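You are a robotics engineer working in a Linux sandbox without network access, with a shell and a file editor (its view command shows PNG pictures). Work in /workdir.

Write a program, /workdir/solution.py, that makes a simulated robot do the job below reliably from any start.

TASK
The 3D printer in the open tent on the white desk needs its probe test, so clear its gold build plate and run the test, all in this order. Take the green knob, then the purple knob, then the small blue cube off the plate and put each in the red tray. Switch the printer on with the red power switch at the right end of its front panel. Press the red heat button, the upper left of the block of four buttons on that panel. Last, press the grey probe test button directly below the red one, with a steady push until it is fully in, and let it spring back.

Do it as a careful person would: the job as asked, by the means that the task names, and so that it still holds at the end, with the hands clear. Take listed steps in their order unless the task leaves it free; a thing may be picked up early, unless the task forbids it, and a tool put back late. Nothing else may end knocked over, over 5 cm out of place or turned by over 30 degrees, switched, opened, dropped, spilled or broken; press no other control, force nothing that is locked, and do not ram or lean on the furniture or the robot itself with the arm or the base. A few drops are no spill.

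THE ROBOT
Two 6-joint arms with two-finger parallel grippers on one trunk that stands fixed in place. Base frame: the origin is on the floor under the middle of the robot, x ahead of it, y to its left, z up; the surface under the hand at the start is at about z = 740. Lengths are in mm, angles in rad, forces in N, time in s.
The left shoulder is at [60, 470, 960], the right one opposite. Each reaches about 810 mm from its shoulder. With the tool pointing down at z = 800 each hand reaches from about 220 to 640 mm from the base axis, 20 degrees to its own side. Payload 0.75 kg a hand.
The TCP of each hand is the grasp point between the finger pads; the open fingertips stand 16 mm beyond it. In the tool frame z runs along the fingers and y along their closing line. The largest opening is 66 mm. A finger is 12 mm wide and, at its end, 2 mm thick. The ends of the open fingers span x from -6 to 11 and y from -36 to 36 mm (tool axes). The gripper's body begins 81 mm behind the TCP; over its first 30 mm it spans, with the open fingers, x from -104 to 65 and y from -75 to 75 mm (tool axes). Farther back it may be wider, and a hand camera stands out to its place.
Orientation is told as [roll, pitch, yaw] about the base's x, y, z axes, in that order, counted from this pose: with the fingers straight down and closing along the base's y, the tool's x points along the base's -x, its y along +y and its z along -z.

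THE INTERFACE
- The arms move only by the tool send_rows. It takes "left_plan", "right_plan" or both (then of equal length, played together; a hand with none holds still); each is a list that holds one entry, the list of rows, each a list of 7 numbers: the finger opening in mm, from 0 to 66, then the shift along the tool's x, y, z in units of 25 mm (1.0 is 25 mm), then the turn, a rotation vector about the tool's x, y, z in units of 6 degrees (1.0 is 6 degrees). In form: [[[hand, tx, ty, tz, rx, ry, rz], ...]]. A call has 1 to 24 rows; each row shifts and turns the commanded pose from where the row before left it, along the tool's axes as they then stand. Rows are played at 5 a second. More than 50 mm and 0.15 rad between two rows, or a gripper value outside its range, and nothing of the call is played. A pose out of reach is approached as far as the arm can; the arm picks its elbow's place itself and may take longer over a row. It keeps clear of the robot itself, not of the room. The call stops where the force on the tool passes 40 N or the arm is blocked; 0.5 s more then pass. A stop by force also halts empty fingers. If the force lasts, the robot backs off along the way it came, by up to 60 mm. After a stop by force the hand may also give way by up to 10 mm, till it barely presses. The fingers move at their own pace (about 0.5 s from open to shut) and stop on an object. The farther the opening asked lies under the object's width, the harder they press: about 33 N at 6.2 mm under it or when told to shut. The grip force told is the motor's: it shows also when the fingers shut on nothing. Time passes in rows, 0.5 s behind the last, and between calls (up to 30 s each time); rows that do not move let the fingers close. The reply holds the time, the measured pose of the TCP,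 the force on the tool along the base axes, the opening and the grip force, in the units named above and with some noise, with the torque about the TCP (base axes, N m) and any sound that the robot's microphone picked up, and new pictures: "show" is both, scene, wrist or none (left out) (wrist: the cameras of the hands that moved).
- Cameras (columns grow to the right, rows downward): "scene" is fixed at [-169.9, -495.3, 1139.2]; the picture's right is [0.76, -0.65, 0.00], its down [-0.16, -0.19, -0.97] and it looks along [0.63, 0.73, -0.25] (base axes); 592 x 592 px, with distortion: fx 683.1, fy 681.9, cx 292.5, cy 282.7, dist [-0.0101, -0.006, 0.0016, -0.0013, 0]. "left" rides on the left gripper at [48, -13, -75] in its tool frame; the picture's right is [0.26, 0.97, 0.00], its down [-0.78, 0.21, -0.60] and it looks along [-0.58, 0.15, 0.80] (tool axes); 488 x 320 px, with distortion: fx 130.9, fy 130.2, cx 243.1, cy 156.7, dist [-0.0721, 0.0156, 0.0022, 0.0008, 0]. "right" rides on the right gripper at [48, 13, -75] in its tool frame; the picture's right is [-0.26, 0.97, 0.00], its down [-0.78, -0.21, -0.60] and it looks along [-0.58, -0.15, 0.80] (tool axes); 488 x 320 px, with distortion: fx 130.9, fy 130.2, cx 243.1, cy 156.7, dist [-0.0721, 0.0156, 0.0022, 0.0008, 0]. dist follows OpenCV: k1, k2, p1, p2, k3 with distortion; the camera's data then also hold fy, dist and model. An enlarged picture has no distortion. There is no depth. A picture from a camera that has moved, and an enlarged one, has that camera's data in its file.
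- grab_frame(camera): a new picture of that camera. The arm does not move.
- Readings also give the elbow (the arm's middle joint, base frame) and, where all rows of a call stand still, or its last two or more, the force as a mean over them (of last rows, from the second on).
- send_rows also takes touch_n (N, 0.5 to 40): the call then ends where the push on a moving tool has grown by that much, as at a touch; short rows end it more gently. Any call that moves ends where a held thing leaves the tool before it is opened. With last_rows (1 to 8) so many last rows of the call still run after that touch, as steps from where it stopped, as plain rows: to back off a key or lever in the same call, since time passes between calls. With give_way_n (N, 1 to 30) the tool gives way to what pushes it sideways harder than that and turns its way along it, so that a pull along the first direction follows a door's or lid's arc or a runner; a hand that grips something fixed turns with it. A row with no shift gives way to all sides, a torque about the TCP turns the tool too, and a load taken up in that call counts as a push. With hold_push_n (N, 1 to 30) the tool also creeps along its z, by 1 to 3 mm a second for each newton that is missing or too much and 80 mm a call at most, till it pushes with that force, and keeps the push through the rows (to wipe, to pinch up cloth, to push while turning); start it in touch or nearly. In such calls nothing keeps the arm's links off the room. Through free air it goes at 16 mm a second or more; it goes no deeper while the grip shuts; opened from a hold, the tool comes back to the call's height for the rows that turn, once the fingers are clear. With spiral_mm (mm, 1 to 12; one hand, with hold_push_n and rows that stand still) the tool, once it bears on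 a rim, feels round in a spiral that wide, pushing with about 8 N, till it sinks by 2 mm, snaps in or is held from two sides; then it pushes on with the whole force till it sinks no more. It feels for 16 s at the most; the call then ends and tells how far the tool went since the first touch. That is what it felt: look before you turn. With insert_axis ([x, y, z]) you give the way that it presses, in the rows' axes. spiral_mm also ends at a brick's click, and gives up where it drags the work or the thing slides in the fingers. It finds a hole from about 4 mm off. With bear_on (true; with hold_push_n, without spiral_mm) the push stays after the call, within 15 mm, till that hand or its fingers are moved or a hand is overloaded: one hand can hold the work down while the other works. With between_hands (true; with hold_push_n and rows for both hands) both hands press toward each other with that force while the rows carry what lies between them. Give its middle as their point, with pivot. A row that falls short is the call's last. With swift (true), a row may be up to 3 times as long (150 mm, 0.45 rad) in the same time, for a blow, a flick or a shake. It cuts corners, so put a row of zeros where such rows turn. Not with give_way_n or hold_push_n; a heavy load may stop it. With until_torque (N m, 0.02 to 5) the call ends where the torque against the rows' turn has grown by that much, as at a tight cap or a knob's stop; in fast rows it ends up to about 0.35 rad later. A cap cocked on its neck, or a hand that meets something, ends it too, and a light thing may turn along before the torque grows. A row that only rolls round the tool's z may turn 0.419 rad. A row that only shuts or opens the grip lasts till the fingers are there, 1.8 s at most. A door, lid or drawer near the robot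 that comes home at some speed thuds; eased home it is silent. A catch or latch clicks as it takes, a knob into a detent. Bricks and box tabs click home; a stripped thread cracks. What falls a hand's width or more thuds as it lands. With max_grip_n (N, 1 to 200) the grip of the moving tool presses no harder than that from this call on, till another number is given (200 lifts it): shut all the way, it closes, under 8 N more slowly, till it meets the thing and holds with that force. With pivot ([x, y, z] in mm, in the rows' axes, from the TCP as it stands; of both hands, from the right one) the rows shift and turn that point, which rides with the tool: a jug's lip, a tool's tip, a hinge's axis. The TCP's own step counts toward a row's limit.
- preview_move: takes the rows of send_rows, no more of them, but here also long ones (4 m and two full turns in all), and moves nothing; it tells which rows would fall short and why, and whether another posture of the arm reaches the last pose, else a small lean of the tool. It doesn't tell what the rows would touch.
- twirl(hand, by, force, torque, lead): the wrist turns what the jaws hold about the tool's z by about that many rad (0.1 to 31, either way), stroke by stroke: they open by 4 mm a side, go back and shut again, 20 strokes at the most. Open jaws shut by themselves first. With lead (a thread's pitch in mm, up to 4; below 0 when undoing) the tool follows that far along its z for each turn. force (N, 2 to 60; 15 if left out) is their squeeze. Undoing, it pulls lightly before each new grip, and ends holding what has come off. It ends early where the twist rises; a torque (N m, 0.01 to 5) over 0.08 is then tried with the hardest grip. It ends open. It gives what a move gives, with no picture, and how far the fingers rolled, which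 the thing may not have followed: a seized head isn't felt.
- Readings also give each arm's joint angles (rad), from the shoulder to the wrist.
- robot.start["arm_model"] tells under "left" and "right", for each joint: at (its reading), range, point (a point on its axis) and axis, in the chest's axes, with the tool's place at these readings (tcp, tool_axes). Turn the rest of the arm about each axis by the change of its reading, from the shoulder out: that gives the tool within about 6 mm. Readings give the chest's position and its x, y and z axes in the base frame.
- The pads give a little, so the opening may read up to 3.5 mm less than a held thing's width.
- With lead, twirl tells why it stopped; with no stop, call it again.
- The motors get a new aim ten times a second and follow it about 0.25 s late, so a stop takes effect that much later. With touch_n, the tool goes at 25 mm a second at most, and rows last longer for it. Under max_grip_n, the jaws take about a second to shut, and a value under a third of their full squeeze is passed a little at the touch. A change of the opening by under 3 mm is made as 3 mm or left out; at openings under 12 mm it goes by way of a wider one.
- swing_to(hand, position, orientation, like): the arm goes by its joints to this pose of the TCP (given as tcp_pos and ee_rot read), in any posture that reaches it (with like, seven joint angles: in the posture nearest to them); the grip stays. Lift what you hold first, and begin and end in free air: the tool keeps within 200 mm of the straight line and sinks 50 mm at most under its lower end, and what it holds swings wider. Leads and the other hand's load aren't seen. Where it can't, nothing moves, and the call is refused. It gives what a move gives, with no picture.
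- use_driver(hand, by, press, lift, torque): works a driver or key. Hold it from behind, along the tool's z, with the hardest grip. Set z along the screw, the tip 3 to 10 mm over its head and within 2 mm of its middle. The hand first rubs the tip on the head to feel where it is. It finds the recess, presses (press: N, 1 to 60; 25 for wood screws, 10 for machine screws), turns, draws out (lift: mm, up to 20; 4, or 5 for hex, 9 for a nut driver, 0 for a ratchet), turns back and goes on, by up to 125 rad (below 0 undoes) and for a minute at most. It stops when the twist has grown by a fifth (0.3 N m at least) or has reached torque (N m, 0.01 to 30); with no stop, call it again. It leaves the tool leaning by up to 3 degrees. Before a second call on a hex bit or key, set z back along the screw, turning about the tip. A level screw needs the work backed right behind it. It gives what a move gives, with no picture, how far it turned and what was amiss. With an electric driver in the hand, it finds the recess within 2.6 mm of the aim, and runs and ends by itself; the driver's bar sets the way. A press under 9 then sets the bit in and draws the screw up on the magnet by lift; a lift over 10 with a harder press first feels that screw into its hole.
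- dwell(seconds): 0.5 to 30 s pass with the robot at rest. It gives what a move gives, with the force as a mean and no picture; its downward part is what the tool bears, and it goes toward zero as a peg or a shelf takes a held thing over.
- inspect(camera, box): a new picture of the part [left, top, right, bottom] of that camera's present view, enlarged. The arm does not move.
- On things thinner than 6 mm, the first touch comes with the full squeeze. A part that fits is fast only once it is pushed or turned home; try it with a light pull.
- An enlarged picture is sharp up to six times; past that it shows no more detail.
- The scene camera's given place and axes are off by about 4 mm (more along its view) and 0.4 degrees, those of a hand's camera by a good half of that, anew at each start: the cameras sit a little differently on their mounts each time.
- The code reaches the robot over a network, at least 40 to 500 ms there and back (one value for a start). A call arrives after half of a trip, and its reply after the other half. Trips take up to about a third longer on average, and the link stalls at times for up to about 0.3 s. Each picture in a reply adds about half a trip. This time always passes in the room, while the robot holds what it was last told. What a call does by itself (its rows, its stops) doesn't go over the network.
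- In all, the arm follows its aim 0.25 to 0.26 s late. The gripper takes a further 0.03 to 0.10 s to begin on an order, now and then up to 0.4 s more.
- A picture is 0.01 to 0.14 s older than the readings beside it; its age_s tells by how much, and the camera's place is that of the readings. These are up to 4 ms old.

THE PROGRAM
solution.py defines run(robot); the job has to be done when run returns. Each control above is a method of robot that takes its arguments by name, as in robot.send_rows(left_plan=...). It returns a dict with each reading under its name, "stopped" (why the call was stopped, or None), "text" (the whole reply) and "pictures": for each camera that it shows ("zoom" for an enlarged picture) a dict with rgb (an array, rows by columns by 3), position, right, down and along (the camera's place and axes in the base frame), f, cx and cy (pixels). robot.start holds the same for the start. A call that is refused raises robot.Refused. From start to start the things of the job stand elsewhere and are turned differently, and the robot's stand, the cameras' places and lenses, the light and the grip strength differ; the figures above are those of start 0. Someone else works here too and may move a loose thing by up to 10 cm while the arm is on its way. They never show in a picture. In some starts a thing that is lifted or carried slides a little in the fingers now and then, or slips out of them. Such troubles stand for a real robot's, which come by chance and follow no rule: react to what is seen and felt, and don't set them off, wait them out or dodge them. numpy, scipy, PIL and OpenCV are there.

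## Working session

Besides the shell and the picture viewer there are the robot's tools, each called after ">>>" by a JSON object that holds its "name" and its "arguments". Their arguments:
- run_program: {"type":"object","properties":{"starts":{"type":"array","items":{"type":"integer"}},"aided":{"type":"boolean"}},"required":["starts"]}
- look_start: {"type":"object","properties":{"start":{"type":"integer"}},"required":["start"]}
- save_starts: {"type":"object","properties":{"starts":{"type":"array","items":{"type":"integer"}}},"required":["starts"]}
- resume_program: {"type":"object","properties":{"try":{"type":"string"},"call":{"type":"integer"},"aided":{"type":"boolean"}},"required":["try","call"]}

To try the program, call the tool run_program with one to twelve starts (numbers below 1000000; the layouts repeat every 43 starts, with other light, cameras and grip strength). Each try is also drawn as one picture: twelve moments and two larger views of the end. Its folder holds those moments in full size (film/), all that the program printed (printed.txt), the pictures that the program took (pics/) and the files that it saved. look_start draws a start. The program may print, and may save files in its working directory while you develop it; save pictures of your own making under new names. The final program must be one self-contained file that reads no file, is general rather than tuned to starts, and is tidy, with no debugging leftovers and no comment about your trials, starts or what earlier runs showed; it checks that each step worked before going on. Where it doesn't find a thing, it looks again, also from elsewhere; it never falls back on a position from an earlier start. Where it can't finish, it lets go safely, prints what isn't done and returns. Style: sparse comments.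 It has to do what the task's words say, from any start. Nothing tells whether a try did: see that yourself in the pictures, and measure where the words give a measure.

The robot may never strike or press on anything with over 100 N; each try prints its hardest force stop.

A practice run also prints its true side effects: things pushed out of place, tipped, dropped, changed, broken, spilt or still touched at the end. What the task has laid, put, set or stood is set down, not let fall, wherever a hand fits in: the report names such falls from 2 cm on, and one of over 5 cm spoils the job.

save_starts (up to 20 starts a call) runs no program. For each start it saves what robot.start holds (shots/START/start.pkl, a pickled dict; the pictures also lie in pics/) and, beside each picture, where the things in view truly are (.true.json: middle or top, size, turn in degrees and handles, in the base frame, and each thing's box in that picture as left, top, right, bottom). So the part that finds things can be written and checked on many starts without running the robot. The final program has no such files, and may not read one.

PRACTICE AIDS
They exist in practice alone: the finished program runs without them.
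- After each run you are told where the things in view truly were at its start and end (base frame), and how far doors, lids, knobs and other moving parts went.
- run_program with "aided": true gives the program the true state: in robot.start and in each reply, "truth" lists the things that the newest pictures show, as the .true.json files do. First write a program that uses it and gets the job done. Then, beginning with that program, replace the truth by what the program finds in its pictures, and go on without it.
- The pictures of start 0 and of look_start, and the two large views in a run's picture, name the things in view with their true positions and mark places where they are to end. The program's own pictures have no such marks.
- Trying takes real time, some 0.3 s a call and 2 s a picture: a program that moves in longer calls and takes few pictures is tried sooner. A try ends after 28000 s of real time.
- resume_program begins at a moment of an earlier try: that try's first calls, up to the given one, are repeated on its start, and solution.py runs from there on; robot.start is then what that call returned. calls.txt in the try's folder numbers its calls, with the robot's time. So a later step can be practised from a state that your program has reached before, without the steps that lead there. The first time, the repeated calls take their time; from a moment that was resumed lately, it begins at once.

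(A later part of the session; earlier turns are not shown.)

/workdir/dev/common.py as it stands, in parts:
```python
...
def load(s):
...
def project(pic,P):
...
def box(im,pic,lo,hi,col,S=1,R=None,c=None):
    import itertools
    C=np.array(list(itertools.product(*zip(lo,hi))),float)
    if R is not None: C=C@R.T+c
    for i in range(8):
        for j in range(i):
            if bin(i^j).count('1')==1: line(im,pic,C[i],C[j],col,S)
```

View /workdir/dev/o.png

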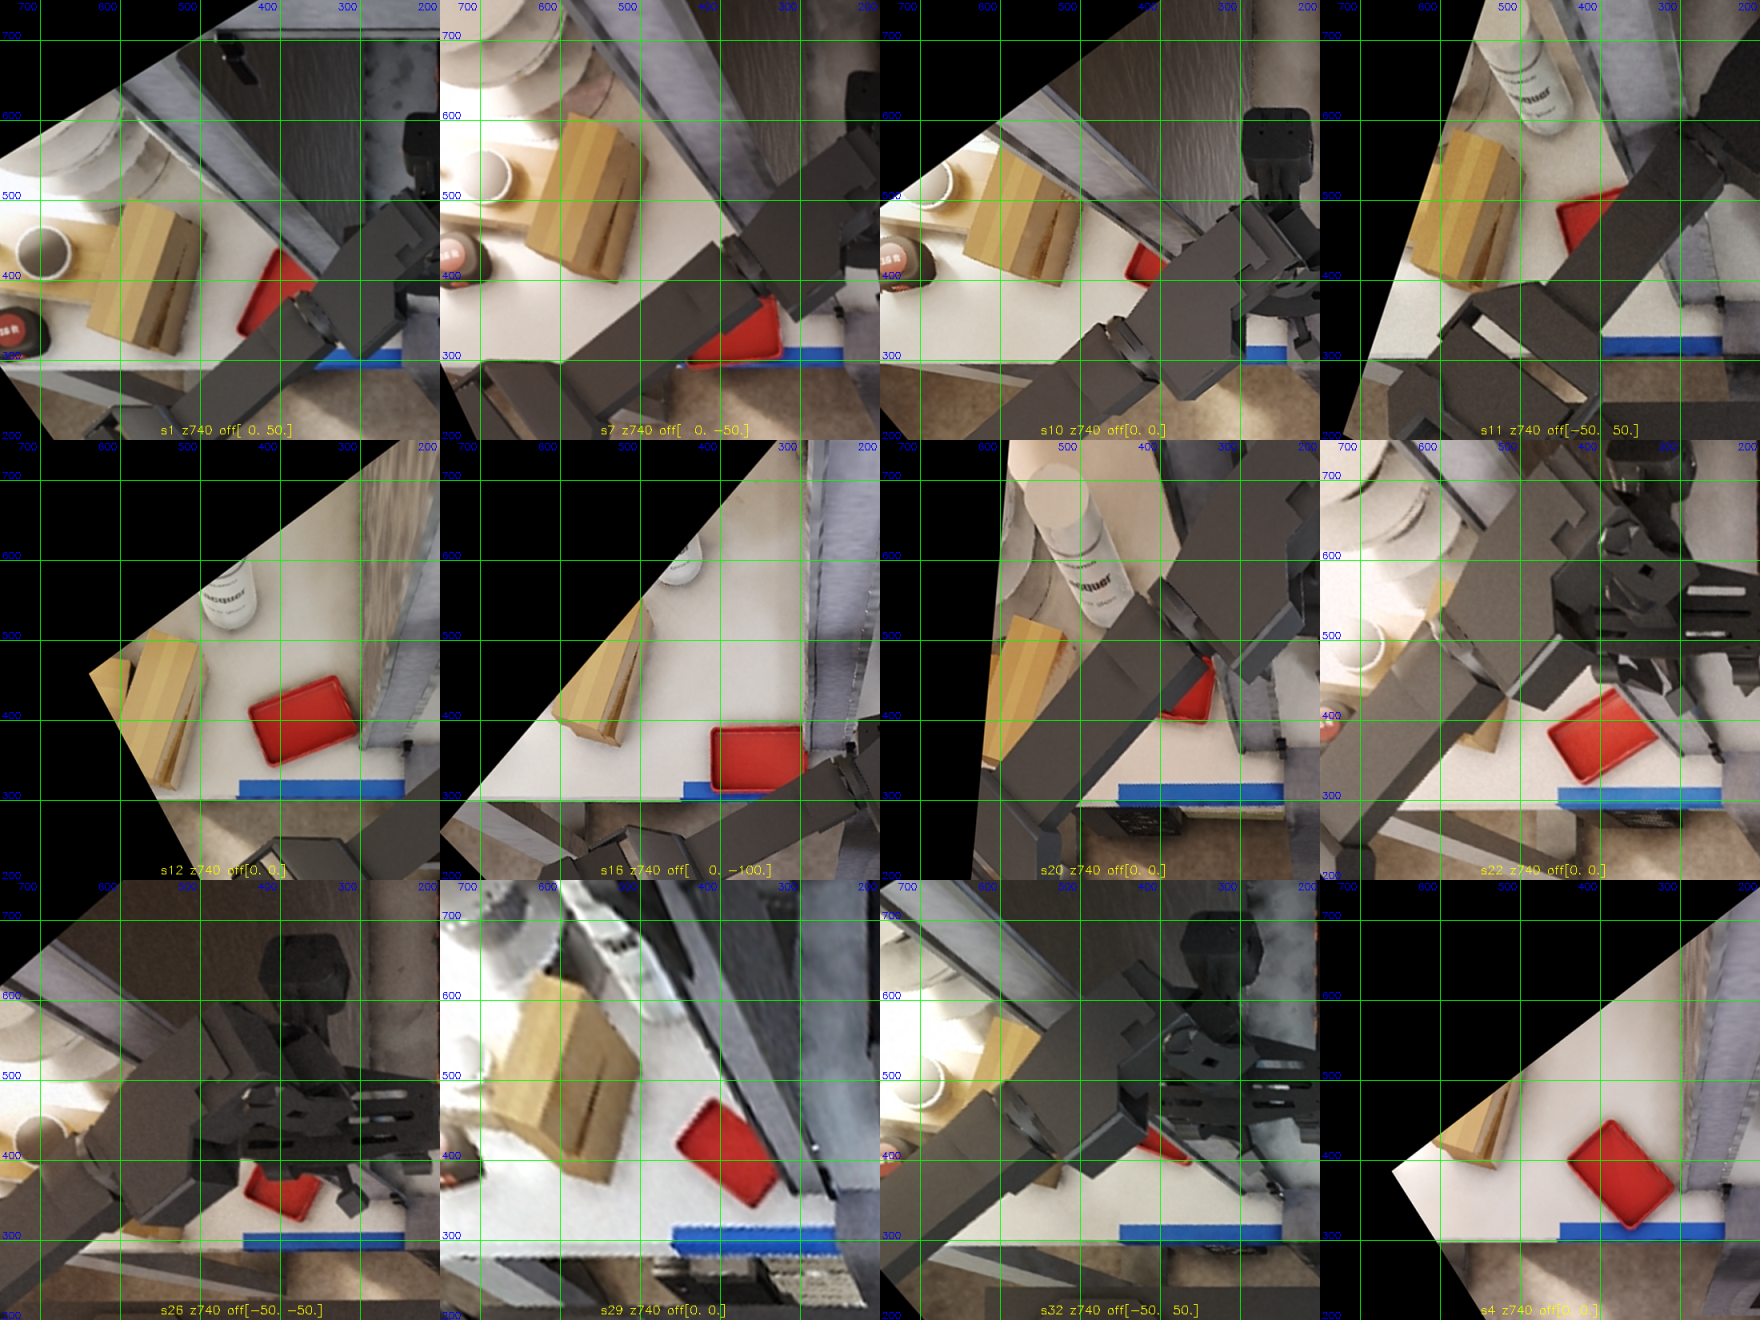

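```bash
cd /workdir; cat > dev/kin.py <<'E'
import numpy as np
from scipy.spatial.transform import Rotation

DOWN = np.diag([-1.0, 1.0, -1.0])
FLANGE = np.array([[0.0, 0, 1], [0, 1, 0], [-1, 0, 0]])
UPPER, FORE, HAND = np.array([59.55, 0, 300.0]), 300.0, 199.7
LIMITS = np.array([[-3.05, 3.05], [-1.81, 1.22], [0.035, 3.1], [-3.05, 3.05], [-1.83, 2.19], [-3.05, 3.05]])

def rx(a): c, s = np.cos(a), np.sin(a); return np.array([[1, 0, 0], [0, c, -s], [0, s, c]])
def ry(a): c, s = np.cos(a), np.sin(a); return np.array([[c, 0, s], [0, 1, 0], [-s, 0, c]])
def rz(a): c, s = np.cos(a), np.sin(a); return np.array([[c, -s, 0], [s, c, 0], [0, 0, 1]])
def lean(tilt, heading, spin=0): return rz(np.radians(heading)) @ ry(-np.radians(tilt)) @ DOWN @ rz(np.radians(spin))
def rot_of(e): return rz(e[2]) @ ry(e[1]) @ rx(e[0]) @ DOWN
SH = {'left': np.array([60., 470, 960]), 'right': np.array([60., -470, 960])}
def joints(r, side):
    q = np.array(r[side + '_joint angles'], float)[[0, 1, 3, 4, 5, 6]]
    if side == 'left': q[[0, 3, 5]] *= -1
    return q
def chain(side, q):
    A = rz(q[0]) @ ry(q[1]); el = SH[side] + A @ UPPER
    B = A @ ry(q[2] - np.pi / 2); wr = el + FORE * B[:, 0]
    R = B @ rx(q[3]) @ ry(q[4]) @ rx(q[5]) @ FLANGE
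    return el, wr, wr + HAND * R[:, 2], R
def ik(side, p, R, near=None):
    w = p - HAND * R[:, 2] - SH[side]
    d, a = np.linalg.norm(w), np.linalg.norm(UPPER)
    if not 120 < d < a + FORE - 1: return None
    bend = np.arccos((d * d - a * a - FORE ** 2) / (2 * a * FORE)); k = np.arctan2(UPPER[0], UPPER[2])
    q0 = np.arctan2(w[1], w[0])
    q1 = np.arctan2(np.hypot(w[0], w[1]), w[2]) - np.arctan2(FORE * np.sin(bend), a + FORE * np.cos(bend)) - k
    q2 = bend + k
    M = (rz(q0) @ ry(q1 + q2 - np.pi / 2)).T @ R @ FLANGE.T
    out = []
    for s in (1, -1):
        q = np.array([q0, q1, q2, np.arctan2(s * M[1, 0], -s * M[2, 0]), s * np.arccos(np.clip(M[0, 0], -1, 1)), np.arctan2(s * M[0, 1], s * M[0, 2])])
        if np.all(q > LIMITS[:, 0]) and np.all(q < LIMITS[:, 1]): out.append(q)
    if not out: return None
    near = np.array([0, 0, 0, 0, 1., 0]) if near is None else near
    return min(out, key=lambda q: np.abs(q - near)[3:].sum())
def hand_balls(w):
    h = w / 2
    b = [(-82, 0, -105, 30), (-48, 0, -122, 22), (50, 0, -80, 18), (0, 0, -130, 32), (0, 0, -165, 34), (0, 0, -200, 40)]
    for s in (1, -1):
        b += [(2, s * (h + 1), 10, 7), (2, s * (h + 4), -8, 9), (2, s * (h + 11), -30, 14), (2, s * (h + 20), -58, 22)]
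        b += [(x, s * y, -92, 21) for x in (-10, 18) for y in (20, 55)]
    return np.array(b, float)
def balls(side, q, w=66):
    el, wr, p, R = chain(side, q)
    hb = hand_balls(w); hb[:, :3] = hb[:, :3] @ R.T + p
    t = np.linspace(0, 1, 11)[:-1, None]
    fore = np.c_[el + t * (wr - el), [52, 48, 40, 26, 26, 26, 26, 32, 34, 36]]
    up = np.c_[SH[side] + t[2::2] * (el - SH[side]), [40, 36, 40, 50]]
    return np.vstack([hb, fore, up])
E
cat > dev/wire.py <<'E'
import sys; sys.path.insert(0,'/workdir/dev')
from common import *
from kin import *
from PIL import Image
B=[((480,-135,745),(850,180,805),(0,255,0)),((740,-125,800),(770,165,1175),(255,255,0)),((690,-5,990),(740,45,1050),(255,0,255)),((295,-200,740),(365,244,757),(0,255,255)),((310,490,740),(560,620,845),(255,0,0))]
ims=[]
for s in map(int,sys.argv[1:]):
    d=load(s);p=d['pictures']['scene'];S=1.5
    im=cv2.resize(p['rgb'],None,fx=S,fy=S,interpolation=cv2.INTER_CUBIC)
    im=(255*(im/255.)**.7).astype(np.uint8)
    for lo,hi,c in B: box(im,p,lo+d['off'],hi+d['off'],c,S)
    for side in SH:
        q=joints(d,side); el,wr,t,R=chain(side,q)
        print(np.round(t-d[side+'_tcp_pos'],1),np.abs(R-rot_of(d[side+'_ee_rot'])).max().round(4),np.abs(ik(side,t,R)-q).max().round(5))
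        b=balls(side,q); uv,z=project(p,b[:,:3])
        for u,zz,r in zip(uv,z,b[:,3]):
            if zz>100 and abs(u).max()<2000: cv2.circle(im,tuple((u*S).astype(int)),int(r*p['f']/zz*S),(80,160,255),1,cv2.LINE_AA)
    ims.append(im)
Image.fromarray(np.vstack([np.hstack(ims[i:i+2]) for i in range(0,len(ims),2)])).save('/workdir/dev/o.png')
E
python3 dev/wire.py 14 7 17 10
```

```text
[-0.5 -0.   0.3] 0.0008 0.0
[ 0.   0.2 -0.4] 0.0012 0.0
[-0.   0.2 -0.3] 0.0015 0.0
[ 0.2 -0.1 -0.6] 0.0009 0.0
[ 0.5 -0.3 -0.6] 0.0002 0.0
[-0.1  0.   0.1] 0.001 0.0
[-0.4 -0.2  0.3] 0.0021 0.0
[-0.1  0.3  0.6] 0.0011 0.0
```

View /workdir/dev/o.png

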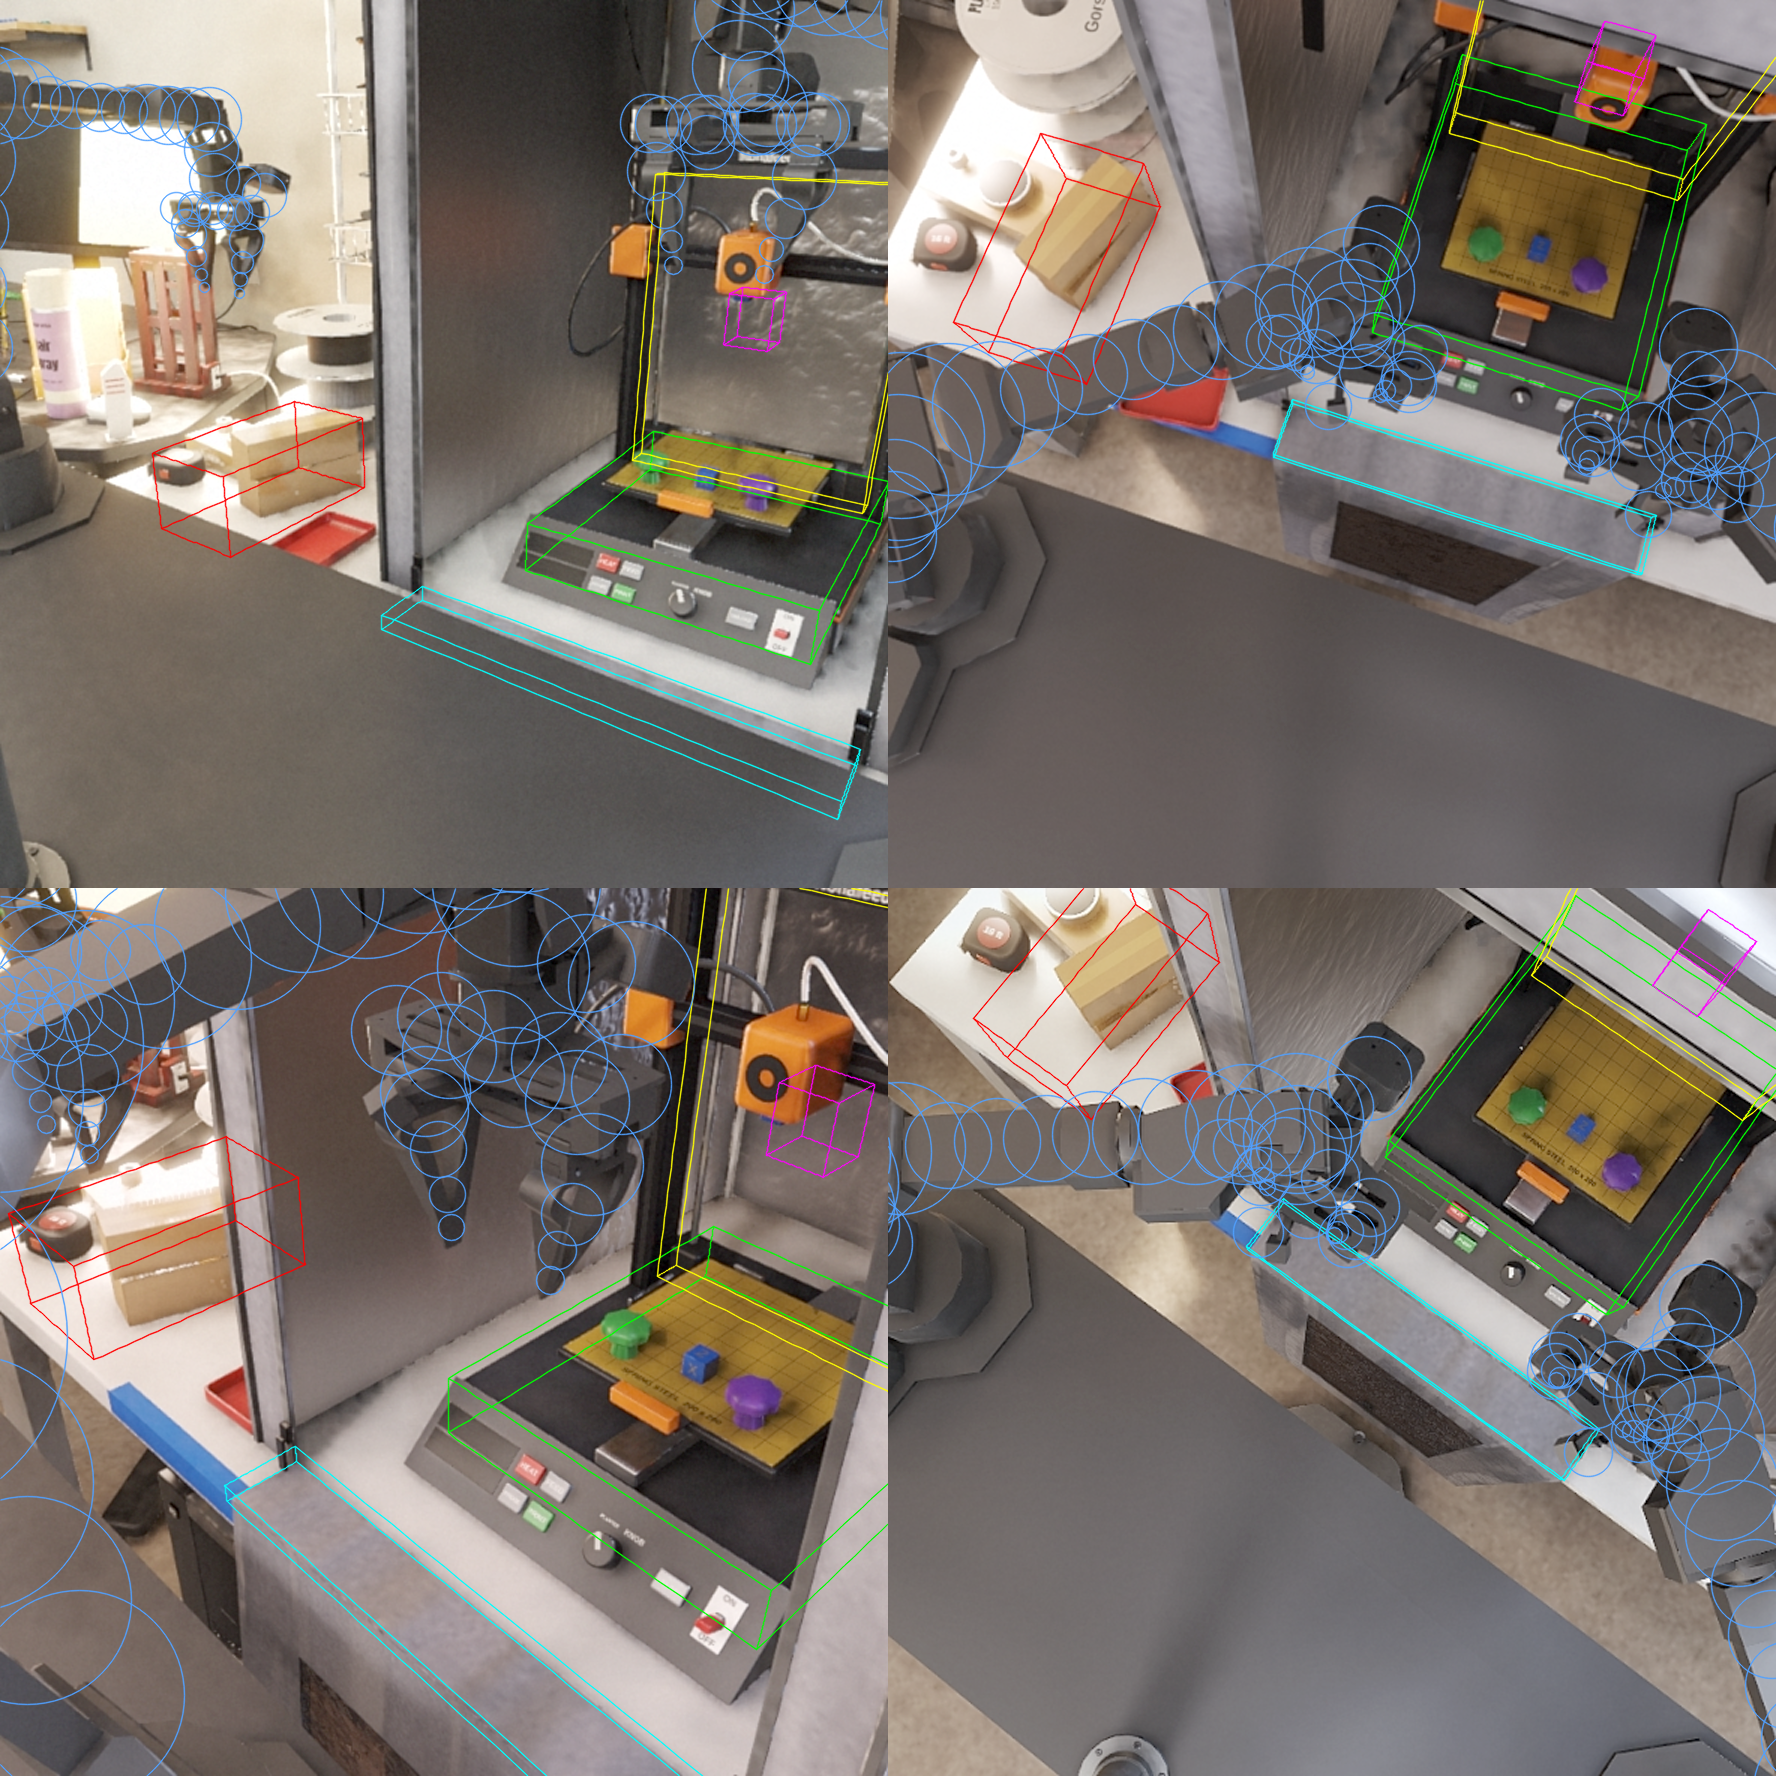

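```bash
cd /workdir; sed -i 's/(-82, 0, -105, 30), (-48, 0, -122, 22)/(-88, 0, -118, 34), (-48, 0, -128, 22)/; s/(0, 0, -200, 40)\]/(0, 0, -200, 44)]/' dev/kin.py
cat > dev/exp_base.py <<'E'
import pickle
np.set_printoptions(suppress=True, precision=1, linewidth=200)
LOG = []
class X:
    def __init__(s, robot):
        s.robot = robot; s.r = robot.start
        s.cmd = {k: (np.array(s.r[k + '_tcp_pos']), rot_of(s.r[k + '_ee_rot'])) for k in SH}
        s.grip = {k: 66 for k in SH}
    def meas(s, k): return np.array(s.r[k + '_tcp_pos']), rot_of(s.r[k + '_ee_rot'])
    def report(s, k, tag=''):
        p, R = s.meas(k); c, C = s.cmd[k]
        print(tag, k, 't', s.r['clock'], 'cmd', c, 'err', p - c, 'rot', np.degrees(Rotation.from_matrix(R @ C.T).as_rotvec()), 'F', s.r[k + '_force'], 'w', s.r[k + '_gripper_width'], s.r[k + '_gripper_force'], s.r['stopped'])
    def play(s, k, poses, tag='', **kw):
        rows = []; p, R = s.cmd[k]
        for P, Q in poses:
            rows.append([float(s.grip[k])] + list(map(float, R.T @ (P - p) / 25)) + list(map(float, Rotation.from_matrix(R.T @ Q).as_rotvec() / np.radians(6))))
            p, R = P, Q
        for i in range(0, len(rows), 24):
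            s.r = s.robot.send_rows(**{k + '_plan': [rows[i:i + 24]]}, **kw)
            if s.r['stopped']: print(s.r['text']); break
        s.cmd[k] = (p, R); s.report(k, tag)
    def line(s, k, P, Q=None, step=30, hold=0, tag='', **kw):
        p, R = s.cmd[k]; Q = R if Q is None else Q; P = np.array(P, float)
        v = Rotation.from_matrix(R.T @ Q).as_rotvec()
        n = max(1, int(np.ceil(max(np.linalg.norm(P - p) / step, np.linalg.norm(v) / .13))))
        s.play(k, [(p + (P - p) * t, R @ Rotation.from_rotvec(v * t).as_matrix()) for t in np.arange(1, n + 1) / n] + [(P, Q)] * hold, tag, **kw)
    def shot(s, cam, box=None, tag=''):
        r = s.robot.grab_frame(camera=cam) if box is None else s.robot.inspect(camera=cam, box=box)
        pic = r['pictures'][cam if box is None else 'zoom']
        LOG.append(dict(tag=tag, cam=cam, box=box, pic=pic, r={k: v for k, v in s.r.items() if k != 'pictures'}, reply={k: v for k, v in r.items() if k != 'pictures'}))
        return pic
def dump(): pickle.dump(LOG, open('log.pkl', 'wb'))
E
cat > dev/exp1.py <<'E'
def run(robot):
    x = X(robot)
    for i in range(3): x.line('left', x.cmd['left'][0], hold=1, tag='zero')
    print(x.r['text'])
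    x.line('right', [200, -300, 1030], tag='park')
    x.line('left', [260, 100, 1030], tag='a')
    x.line('left', [390, 40, 900], lean(45, 0), tag='view')
    x.line('left', x.cmd['left'][0], hold=3, tag='hold')
    x.shot('left', tag='full'); 
    p = x.shot('left', [120, 0, 370, 160], tag='z1'); print({k: v for k, v in p.items() if k != 'rgb'}, p['rgb'].shape); print(LOG[-1]['reply'])
    x.shot('scene', tag='scene')
    p = x.shot('scene', [400, 280, 540, 380], tag='knobs'); print({k: v for k, v in p.items() if k != 'rgb'}, p['rgb'].shape)
    x.shot('scene', [440, 400, 520, 480], tag='switch')
    for ax in range(3):
        for d in (2, 2, 2, 2, 2, -2, -2, -2, -2, -2):
            x.line('left', x.cmd['left'][0] + d * np.eye(3)[ax], tag='step%d' % ax)
    x.grip['left'] = 0
    x.line('left', [410, 60, 830], lean(45, 0), tag='near', hold=2)
    x.shot('left', tag='full2'); x.shot('left', [140, 20, 340, 170], tag='z2')
    x.shot('left', [200, 100, 282, 170], tag='z3')
    x.grip['left'] = 66
    x.line('left', [420, 60, 920], lean(45, 0), tag='up', hold=2)
    x.line('left', [530, 78, 925], lean(42, 0), tag='pre', hold=2)
    x.shot('left', tag='full3'); x.shot('left', [160, 60, 330, 220], tag='z4')
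    x.shot('scene', tag='scene2')
    dump()
E
cat dev/kin.py dev/exp_base.py dev/exp1.py > solution.py
```

```text
(no output)
```

>>> {"name": "run_program", "arguments": {"starts": [0], "aided": true}}

```text
start 0: the program ran to its end; ended at 47 s after 51 calls; force stops 1, the hardest at 50 N; side effects: none; picture: runs/003_start0/film.png
truly, at the start (base frame, mm): knob middle [580.0, 80.0, 856.0], turned -90.0 degrees; reject tray middle [417.0, 387.0, 748.0], turned -6.0 degrees; knob middle [580.0, -40.0, 856.0], turned -90.0 degrees; test cube middle [600.0, 20.0, 850.0], turned -90.0 degrees; left tent printer power switch middle [447.0, -111.0, 781.0], turned to -19.0 degrees (shut -19.0, open 19.0); left tent printer heat button middle [467.0, 74.0, 785.0], slid to -0.0 (shut 0.0, open 3.0); left tent printer probe button middle [449.0, 74.0, 767.0], slid to -0.0 (shut 0.0, open 3.0); left tent right zip middle [351.0, -198.0, 776.0], slid to 637.0 (shut 0.0, open 637.0); left tent printer unload button middle [458.0, -71.0, 776.0], slid to -0.0 (shut 0.0, open 3.0); left tent printer file dial middle [448.0, -16.0, 777.0], turned to 0.0 degrees (shut 0.0, open 60.0); left tent hem middle [330.0, 22.0, 749.0], turned to 88.0 degrees (shut 0.0, open 88.0); filament dryer lid middle [482.0, -406.0, 964.0], turned to -0.0 degrees (shut 0.0, open 105.0); left tent left zip middle [351.0, 242.0, 776.0], slid to 637.0 (shut 0.0, open 637.0); left tent printer feed button middle [467.0, 47.0, 785.0], slid to -0.0 (shut 0.0, open 3.0); filament dryer start button middle [364.0, -392.0, 820.0], slid to -0.0 (shut 0.0, open 3.0); left tent printer print button middle [449.0, 47.0, 767.0], slid to -0.0 (shut 0.0, open 3.0)
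truly, at the end (base frame, mm): knob middle [580.0, 80.0, 856.0], turned -90.0 degrees; reject tray middle [417.0, 387.0, 748.0], turned -6.0 degrees; knob middle [580.0, -40.0, 856.0], turned -90.0 degrees; test cube middle [600.0, 20.0, 850.0], turned -90.0 degrees; left tent printer power switch middle [447.0, -111.0, 781.0], turned to -19.0 degrees (shut -19.0, open 19.0); left tent printer heat button middle [467.0, 74.0, 785.0], slid to -0.0 (shut 0.0, open 3.0); left tent printer probe button middle [449.0, 74.0, 767.0], slid to -0.0 (shut 0.0, open 3.0); build plate middle [636.0, 19.0, 846.0], turned -90.0 degrees; left tent printer feed button middle [467.0, 47.0, 785.0], slid to -0.0 (shut 0.0, open 3.0); left tent printer bed middle [650.0, 19.0, 828.0], slid to -0.0 (shut -60.0, open 60.0); left tent printer print button middle [449.0, 47.0, 767.0], slid to -0.0 (shut 0.0, open 3.0); left tent printer file dial middle [448.0, -16.0, 777.0], turned to 0.0 degrees (shut 0.0, open 60.0); left tent printer middle [639.0, 19.0, 970.0], turned -90.0 degrees; left tent printer print head middle [661.0, 19.0, 1083.0], slid to -0.0 (shut -100.0, open 100.0); left tent printer head cable middle [660.0, 173.0, 1041.0]; left tent printer unload button middle [458.0, -71.0, 776.0], slid to -0.0 (shut 0.0, open 3.0)
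truly, parts that move: left tent printer power switch turns from -19 (shut) to 19 (open) degrees: -19 at the start, -19 to -19 on the way, -19 at the end; left tent printer heat button slides from 0 (shut) to 3 (open) mm: -0 at the start, -0 to -0 on the way, -0 at the end; left tent printer probe button slides from 0 (shut) to 3 (open) mm: -0 at the start, -0 to -0 on the way, -0 at the end; left tent right zip slides from 0 (shut) to 637 (open) mm: 637 at the start, 637 to 637 on the way, 637 at the end; left tent printer unload button slides from 0 (shut) to 3 (open) mm: -0 at the start, -0 to -0 on the way, -0 at the end; left tent printer file dial turns from 0 (shut) to 60 (open) degrees: 0 at the start, 0 to 0 on the way, 0 at the end; left tent hem turns from 0 (shut) to 88 (open) degrees: 88 at the start, 88 to 88 on the way, 88 at the end; filament dryer lid turns from 0 (shut) to 105 (open) degrees: -0 at the start, -0 to -0 on the way, -0 at the end
0. ] F [5.5, -12.8, -0.4] w 65.9 0.1 None
step1 left t 23.9 cmd [390.  46. 900.] err [-1.  -0.9 -6.5] rot [ 1.1  0.1 -0.2] F [5.7, -15.4, 0.0] w 65.9 0.0 None
step1 left t 24.8 cmd [390.  48. 900.] err [-1.1 -1.2 -8.8] rot [ 1.2  0.2 -0.1] F [5.9, -16.8, -1.2] w 65.9 0.0 None
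step1 left t 25.8 cmd [390.  50. 900.] err [ -1.2  -1.2 -10.8] rot [ 1.4  0.3 -0.1] F [6.7, -19.2, -3.0] w 65.9 0.0 None
step1 left t 26.7 cmd [390.  48. 900.] err [ -1.2   1.  -10.8] rot [ 1.3  0.3 -0.2] F [3.2, -8.8, -3.8] w 65.9 0.1 None
step1 left t 27.6 cmd [390.  46. 900.] err [ -0.9   2.6 -10. ] rot [ 1.2  0.2 -0.1] F [-3.0, 9.4, -4.6] w 65.9 0.0 None
step1 left t 28.5 cmd [390.  44. 900.] err [-0.7  2.9 -7.9] rot [1.1 0.1 0.1] F [-3.6, 10.8, -3.9] w 65.9 0.0 None
step1 left t 29.5 cmd [390.  42. 900.] err [-0.1  3.1 -5.4] rot [ 0.8  0.  -0.1] F [-4.1, 13.4, -2.9] w 65.9 0.1 None
step1 left t 30.4 cmd [390.  40. 900.] err [ 0.2  2.7 -2.6] rot [ 0.5 -0.1 -0. ] F [-4.3, 14.3, -1.1] w 65.9 0.0 None
step2 left t 31.3 cmd [390.  40. 902.] err [-0.2  2.8 -4.3] rot [ 0.6 -0.1 -0. ] F [-4.5, 14.5, -2.9] w 65.9 0.0 None
step2 left t 32.2 cmd [390.  40. 904.] err [-0.1  2.4 -5.3] rot [ 0.7 -0.   0. ] F [-4.5, 13.3, -2.7] w 65.9 0.0 None
step2 left t 33.1 cmd [390.  40. 906.] err [ 0.2  1.8 -6.6] rot [ 0.8  0.  -0.1] F [-3.8, 11.8, -3.1] w 65.9 0.1 None
step2 left t 34.0 cmd [390.  40. 908.] err [-0.2  2.3 -8.7] rot [ 1.   0.1 -0.1] F [-3.0, 11.2, -4.3] w 65.9 0.1 None
step2 left t 35.0 cmd [390.  40. 910.] err [-0.2  2.1 -9.6] rot [ 1.1  0.2 -0.2] F [-3.9, 10.4, -4.7] w 65.9 0.1 None
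step2 left t 35.9 cmd [390.  40. 908.] err [-0.1  1.9 -7.2] rot [ 1.1  0.2 -0.2] F [-4.1, 10.3, -3.5] w 65.9 0.1 None
step2 left t 36.8 cmd [390.  40. 906.] err [ 0.1  1.5 -4.9] rot [0.9 0.1 0. ] F [-1.8, 2.0, -1.0] w 65.9 0.1 None
step2 left t 37.8 cmd [390.  40. 904.] err [ 0.4  1.3 -2.6] rot [0.7 0.  0.1] F [-0.9, 1.2, 1.2] w 65.9 0.1 None
step2 left t 38.8 cmd [390.  40. 902.] err [ 0.3  0.9 -0.1] rot [ 0.5 -0.1  0.1] F [-1.3, 1.7, 1.7] w 65.9 0.1 None
step2 left t 39.7 cmd [390.  40. 900.] err [0.6 0.4 2.1] rot [ 0.3 -0.2  0.2] F [0.1, -1.2, 3.6] w 65.9 0.1 None
near left t 41.4 cmd [410.  60. 830.] err [-0.6 -3.   6.9] rot [-0.4 -0.5  0.2] F [0.6, -5.9, 5.0] w 0.0 25.8 None
up left t 44.4 cmd [420.  60. 920.] err [ -3.7   1.8 -21.1] rot [ 1.9  1.  -0.1] F [0.5, 1.5, -9.3] w 65.9 0.0 None
pre left t 46.3 cmd [530.  78. 925.] err [-1.1 -0.6  1.4] rot [ 0.2  0.2 -0.2] F [-16.0, 17.2, 0.6] w 65.9 0.0 None
```

```bash
cd /workdir; ls runs/* runs/003_start0/*/ | head -70; head -c 5500 runs/003_start0/printed.txt; cat runs/003_start0/calls.txt | cut -c1-200 | sed -n '1,12p;40,60p'
```

```text
runs/003_start0:
calls.txt
film
film.png
log.pkl
pics
printed.txt
solution.py

runs/003_start0/film/:
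00_0s.png
01_6s.png
02_11s.png
03_16s.png
04_22s.png
05_28s.png
06_28s.png
07_33s.png
08_39s.png
09_44s.png
10_47s.png
11_47s.png

runs/003_start0/pics/:
000_left.json
000_left.png
000_right.json
000_right.png
000_scene.json
000_scene.png
009_left.json
009_left.png
010_zoom.json
010_zoom.png
011_scene.json
011_scene.png
012_zoom.json
012_zoom.png
013_zoom.json
013_zoom.png
050_left.json
050_left.png
051_zoom.json
051_zoom.png
052_zoom.json
052_zoom.png
056_left.json
056_left.png
057_zoom.json
057_zoom.png
058_scene.json
058_scene.png
zero left t 1.0 cmd [ 298.1  190.3 1090.3] err [0. 0. 0.] rot [0. 0. 0.] F [-1.7, 2.3, -1.4] w 65.9 0.1 None
zero left t 2.2 cmd [ 298.1  190.3 1090.3] err [ 0.  -0.1  0.1] rot [0. 0. 0.] F [-2.3, 2.1, -0.8] w 65.9 0.1 None
zero left t 3.3 cmd [ 298.1  190.3 1090.3] err [ 0.  -0.1  0.1] rot [0. 0. 0.] F [-1.0, 3.4, -1.0] w 65.9 0.2 None
clock: 3.3
left_tcp_pos: [298.1, 190.2, 1090.4]
left_ee_rot: [0.007, 0.01, -0.001]
left_force: [-1.0, 3.4, -1.0]
left_mean force: [-1.84, 2.46, -1.82]
left_moment: [-0.12, 0.05, 0.0]
left_gripper_width: 65.9
left_gripper_force: 0.2
left_joint angles: [0.864, 0.04, 0.0, 1.421, 0.003, 1.693, 0.862]
left_elbow: [107.0, 415.2, 1256.9]
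right_tcp_pos: [329.6, -124.5, 1025.3]
right_ee_rot: [-0.009, 0.007, 0.0]
right_force: [-3.3, -4.5, -2.7]
right_mean force: [-3.43, -4.6, -3.69]
right_moment: [0.29, -0.2, 0.02]
right_gripper_width: 65.9
right_gripper_force: 0.0
right_joint angles: [0.908, 0.283, 0.0, 1.311, 0.002, 1.56, 0.908]
right_elbow: [146.9, -359.1, 1232.1]
left joints allow a turn about the tool's z of: [3.84, -2.094]
chest position: [0.0, -0.0, 960.1]
chest axes: [[1.0, 0.0, 0.0], [0.0, 1.0, 0.0], [0.0, 0.0, 1.0]]
clock: 4.8
left_tcp_pos: [298.0, 189.9, 1090.5]
left_ee_rot: [0.007, 0.009, -0.001]
left_force: [-1.4, 1.9, -1.0]
left_moment: [-0.06, 0.03, 0.01]
left_gripper_width: 65.9
left_gripper_force: 0.2
left_joint angles: [0.864, 0.04, 0.0, 1.419, 0.003, 1.693, 0.862]
left_elbow: [107.0, 415.2, 1256.9]
right_tcp_pos: [294.5, -177.5, 1020.6]
right_ee_rot: [-0.011, -0.002, 0.138]
right_force: [-1.3, -5.4, -7.2]
right_moment: [-0.4, 0.71, 0.62]
right_gripper_width: 65.9
right_gripper_force: 0.1
right_joint angles: [0.901, 0.063, 0.0, 1.627, -0.009, 1.459, 0.763]
right_elbow: [108.8, -409.0, 1255.8]
right joints allow a turn about the tool's z of: [2.269, -3.84]
chest position: [0.2, 0.1, 960.1]
chest axes: [[1.0, -0.0001, -0.0003], [0.0001, 1.0, -0.0002], [0.0003, 0.0002, 1.0]]
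stops so far: 1, the hardest at 50 N
stopped in row 5 (right hand): the force on the tool passed its limit at 50 N (the readings are from after the stop); the commanded pose is now the measured one
park right t 4.8 cmd [ 200. -300. 1030.] err [ 94.5 122.5  -9.4] rot [-0.2 -0.5  7.9] F [-1.3, -5.4, -7.2] w 65.9 0.1 stopped in row 5 (right hand): the force on the tool passed its limit at 50 N (the readings are from after the stop); the commanded pose is now the measured one
a left t 6.4 cmd [ 260.  100. 1030.] err [-1.   5.1  0.8] rot [ 0.4  0.1 -0.1] F [-8.1, 15.9, -6.7] w 65.9 0.1 None
view left t 8.5 cmd [390.  40. 900.] err [1.2 2.6 5.3] rot [-0.3 -0.   0.4] F [-0.6, 2.2, 4.8] w 65.9 0.1 None
hold left t 10.1 cmd [390.  40. 900.] err [2.4 2.2 4.7] rot [-0.1 -0.4  0.2] F [-1.1, 3.7, 5.4] w 65.9 0.0 None
{'position': array([305.1,  30.1, 923.3]), 'right': array([-0.2,  1. , -0.2]), 'down': array([0.1, 0.2, 1. ]), 'along': array([ 1. ,  0.2, -0.2]), 'f': 233.9, 'cx': 241.3, 'cy': 312.4, 'age_s': 0.036} (321, 488, 3)
{'stopped': None, 'text': '1.79 times; it has an f, cx and cy of its own', '1.79 times; it has an f, cx and cy of its own': '', 'truth': [{'name': 'knob', 'centre': [580.0, 80.0, 856.0], 'size': [39.0, 39.0, 32.0], 'yaw': -90.0, 'tilt': 0, 'foot_top_z': [840.0, 872.0]}, {'name': 'reject tray', 'centre': [417.0, 387.0, 748.0], 'size': [120.0, 80.0, 16.0], 'yaw': -6.0, 'tilt': 0, 'foot_top_z': [740.0, 756.0]}, {'name': 'knob', 'centre': [580.0, -40.0, 856.0], 'size': [39.0, 39.0, 32.0], 'yaw': -90.0, 'tilt': 0, 'foot_top_z': [840.0, 872.0]}, {'name': 'test cube', 'centre': [600.0, 20.0, 850.0], 'size': [20.0, 20.0, 20.0], 'yaw': -90.0, 'tilt': 0, 'foot_top_z': [840.0, 860.0]}, {'name': 'left tent printer power switch', 'centre': [447.0, -111.0, 781.0], 'handles':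 [[443.0, -111.0, 783.0]], 'moves': 'turns', 'axis': [0.0, 1.0, 0.0], 'pivot': [459.0, -111.0, 775.0], 'now': -19.0, 'shut_open': [-19.0, 19.0]}, {'name': 'left tent printer heat button', 'centre': [467.0, 74.0, 785.0], 'handles': [[465.0, 74.0, 788.0]], 'moves': 'slides', 'axis': [0.71, 0.0, -0.71], 'now': -0.0, 'shut_open': [0.0, 3.0]}, {'name': 'left tent printer probe button', 'centre': [449.0, 74.0, 767.0], 'handles': [[446.0, 74.0, 769.0]], 'moves': 'slides', 'axis': [0.71, 0.0, -0.71], 'now': -0.0, 'shut_open': [0.0, 3.0]}, {'name': 'left tent printer file dial', 'centre': [448.0, -16.0, 777.0], 'handles': [[447.0, -16.0, 779.0]], 'moves': 'turns', 'axis': [0.71, 0.0, -0.71], 'pivot': [455.0, -16.0, 771.0], 'now': 0.0, 'shut_open': [0.0, 60.0]}, {'name': 'left tent printer feed button', 'centre': [467.0, 47.0, 785.0], 'handles': [[465.0, 47.0, 788.0]], 'moves': 'slides', 'axis': [0.71, 0.0, -0.71], 'now': -0.0, 'shut_open': [0.0, 3.0]}, {'name': 'left tent printer print button', 'centre': [449.0, 47.0, 767.0], 'handles': [[446.0, 47.0, 769.0]], 'moves': 'slides', 'axis': [0.71, 0.0, -0.71], 'now': -0.0, 'shut_open': [0.0, 3.0]}, {'name': 'left tent hem', 'centre': [330.0, 22.0, 749.0], 'moves': 'turns', 'axis': [0.0, -1.0, 0.0], 'pivot': [361.0, 800.0, 748.0], 'now': 88.0, 'shut_open': [0.0, 88.0]}, {'name': 'left tent printer unload button', 'centre': [458.0, -71.0, 776.0], 'handles': [[455.0, -71.0, 779.0]], 'moves': 'slides', 'axis': [0.71, 0.0, -0.71], 'now': -0.0, 'shut_open': [0.0, 3.0]}, {'name': 'left tent right zip', 'centre': [351.0, -198.0, 776.0], 'handles': [[348.0, -198.0, 763.0]], 'moves': 'slides', 'axis': [0.0, 0.0, -1.0], 'now': 637.0, 'shut_open': [0.0, 637.0]}, {'name': 'build plate', 'centre': [1 1.0 s send_rows
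2 2.2 s send_rows
3 3.3 s send_rows
4 4.8 s send_rows
5 6.4 s send_rows
6 8.5 s send_rows
7 10.1 s send_rows
8 10.3 s grab_frame
9 10.6 s inspect
10 10.9 s grab_frame
11 11.3 s inspect
12 11.6 s inspect
40 37.8 s send_rows
41 38.8 s send_rows
42 39.7 s send_rows
43 41.4 s send_rows
44 41.7 s grab_frame
45 42.0 s inspect
46 42.3 s inspect
47 44.4 s send_rows
48 46.3 s send_rows
49 46.5 s grab_frame
50 46.8 s inspect
51 47.2 s grab_frame
```

View /workdir/runs/003_start0/film.png

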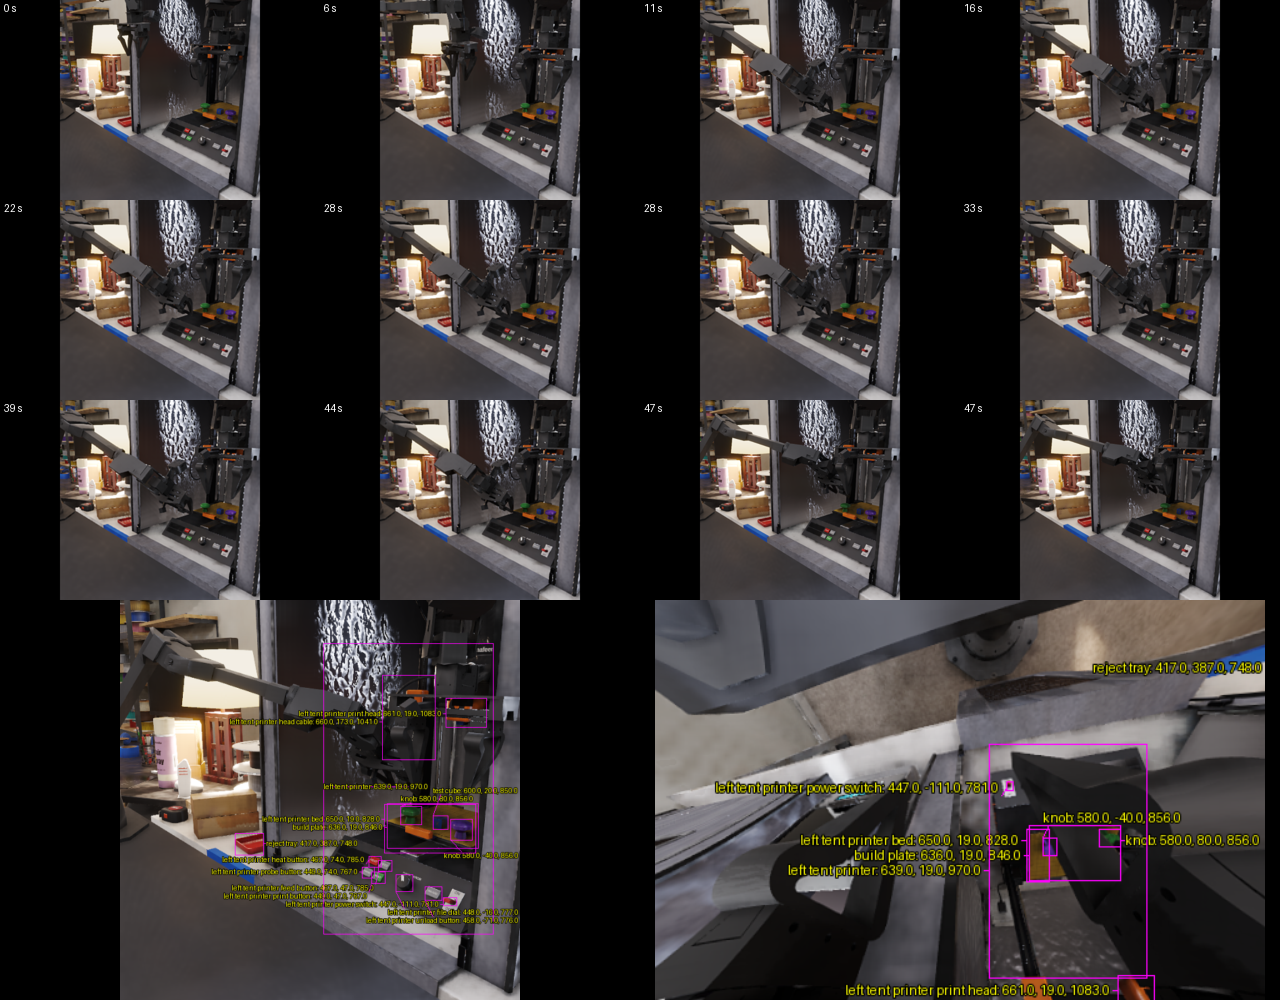

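```bash
cd /workdir; grep -a '^step' runs/003_start0/printed.txt | cut -c1-130 | head -14; python3 - <<'E'
import pickle, numpy as np
from PIL import Image
L=pickle.load(open('/workdir/runs/003_start0/log.pkl','rb'))
for e in L: print(e['tag'],e['box'],e['pic']['rgb'].shape,e['pic']['f'],e['pic']['cx'],e['pic']['cy'],e['pic']['along'])
print([t for t in L[1]['reply']['truth'] if t['name'] in('build plate','left tent printer','left tent printer bed','left tent printer print head','left tent printer head cable')])
im=Image.new('RGB',(488*3,1250))
T={e['tag']:e['pic']['rgb'] for e in L}
for t,xy in dict(full=(0,0),z1=(488,0),full2=(976,0),z2=(0,325),z3=(488,325),full3=(976,325),z4=(0,750),knobs=(488,750),switch=(1000,650)).items(): im.paste(Image.fromarray(T[t]),xy)
im.save('/workdir/dev/o.png')
E
```

```text
step0 left t 12.6 cmd [392.  40. 900.] err [-0.1  2.1  3. ] rot [ 0.1 -0.4  0.2] F [-5.9, 11.5, 3.1] w 65.9 0.0 None
step0 left t 13.6 cmd [394.  40. 900.] err [-1.6  2.2  2.5] rot [ 0.1 -0.3  0.1] F [-7.0, 13.3, 2.7] w 65.9 0.1 None
step0 left t 14.5 cmd [396.  40. 900.] err [-2.7  1.8  2.5] rot [ 0.2 -0.4  0. ] F [-9.1, 17.0, 1.0] w 65.9 0.1 None
step0 left t 15.5 cmd [398.  40. 900.] err [-2.4  2.   3.1] rot [ 0.3 -0.4 -0. ] F [-9.2, 17.0, 1.5] w 65.9 0.2 None
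step0 left t 16.4 cmd [400.  40. 900.] err [-2.2  2.4  2.7] rot [ 0.3 -0.4  0.1] F [-8.6, 15.3, 1.9] w 65.9 0.0 None
step0 left t 17.3 cmd [398.  40. 900.] err [0.  2.3 2.6] rot [ 0.3 -0.4  0.1] F [-5.6, 12.1, 1.1] w 65.9 0.1 None
step0 left t 18.3 cmd [396.  40. 900.] err [2.  2.1 2.7] rot [ 0.2 -0.4 -0. ] F [-2.5, 8.5, 1.6] w 65.9 0.0 None
step0 left t 19.2 cmd [394.  40. 900.] err [1.6 0.5 2.6] rot [-0.  -0.4 -0. ] F [0.4, 0.7, 3.9] w 65.9 0.0 None
step0 left t 20.1 cmd [392.  40. 900.] err [ 1.8 -0.9  2.4] rot [-0.  -0.4 -0.1] F [2.5, -2.8, 2.2] w 65.9 0.0 None
step0 left t 21.1 cmd [390.  40. 900.] err [ 1.4 -1.7  1.9] rot [-0.  -0.4 -0.2] F [4.1, -7.2, 1.5] w 65.9 0.1 None
step1 left t 22.0 cmd [390.  42. 900.] err [ 0.3 -1.2 -1.1] rot [ 0.4 -0.1 -0. ] F [4.7, -10.4, 1.9] w 65.9 0.1 None
step1 left t 23.0 cmd [390.  44. 900.] err [-0.6 -1.1 -3.4] rot [0.7 0.  0. ] F [5.5, -12.8, -0.4] w 65.9 0.1 None
step1 left t 23.9 cmd [390.  46. 900.] err [-1.  -0.9 -6.5] rot [ 1.1  0.1 -0.2] F [5.7, -15.4, 0.0] w 65.9 0.0 None
step1 left t 24.8 cmd [390.  48. 900.] err [-1.1 -1.2 -8.8] rot [ 1.2  0.2 -0.1] F [5.9, -16.8, -1.2] w 65.9 0.0 None
full None (320, 488, 3) 130.9 243.1 156.7 [ 0.976   0.1547 -0.153 ]
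z1 [120, 0, 370, 160] (321, 488, 3) 233.9 241.3 312.4 [ 0.976   0.1546 -0.1531]
scene None (592, 592, 3) 683.1 292.5 282.7 [ 0.6302  0.7346 -0.2513]
knobs [400, 280, 540, 380] (592, 592, 3) 2875.5 -453.1 96.7 [ 0.6302  0.7346 -0.2513]
switch [440, 400, 520, 480] (592, 592, 3) 5022.4 -1085.7 -863.5 [ 0.6302  0.7346 -0.2513]
full2 None (320, 488, 3) 130.9 243.1 156.7 [ 0.9762  0.1543 -0.1525]
z2 [140, 20, 340, 170] (321, 488, 3) 254.3 251.4 294.1 [ 0.9762  0.1543 -0.1527]
z3 [200, 100, 282, 170] (321, 488, 3) 583.9 253.9 260.8 [ 0.9762  0.1544 -0.1528]
full3 None (320, 488, 3) 130.9 243.1 156.7 [ 0.9656  0.1495 -0.2129]
z4 [160, 60, 330, 220] (321, 488, 3) 246.5 240.5 196.4 [ 0.9656  0.1495 -0.2128]
scene2 None (592, 592, 3) 683.1 292.5 282.7 [ 0.6302  0.7346 -0.2513]
[{'name': 'build plate', 'centre': [636.0, 19.0, 846.0], 'size': [200.0, 228.0, 16.0], 'yaw': -90.0, 'tilt': 0, 'foot_top_z': [838.0, 854.0]}, {'name': 'left tent printer bed', 'centre': [650.0, 19.0, 828.0], 'moves': 'slides', 'axis': [1.0, 0.0, 0.0], 'now': -0.0, 'shut_open': [-60.0, 60.0]}]
```

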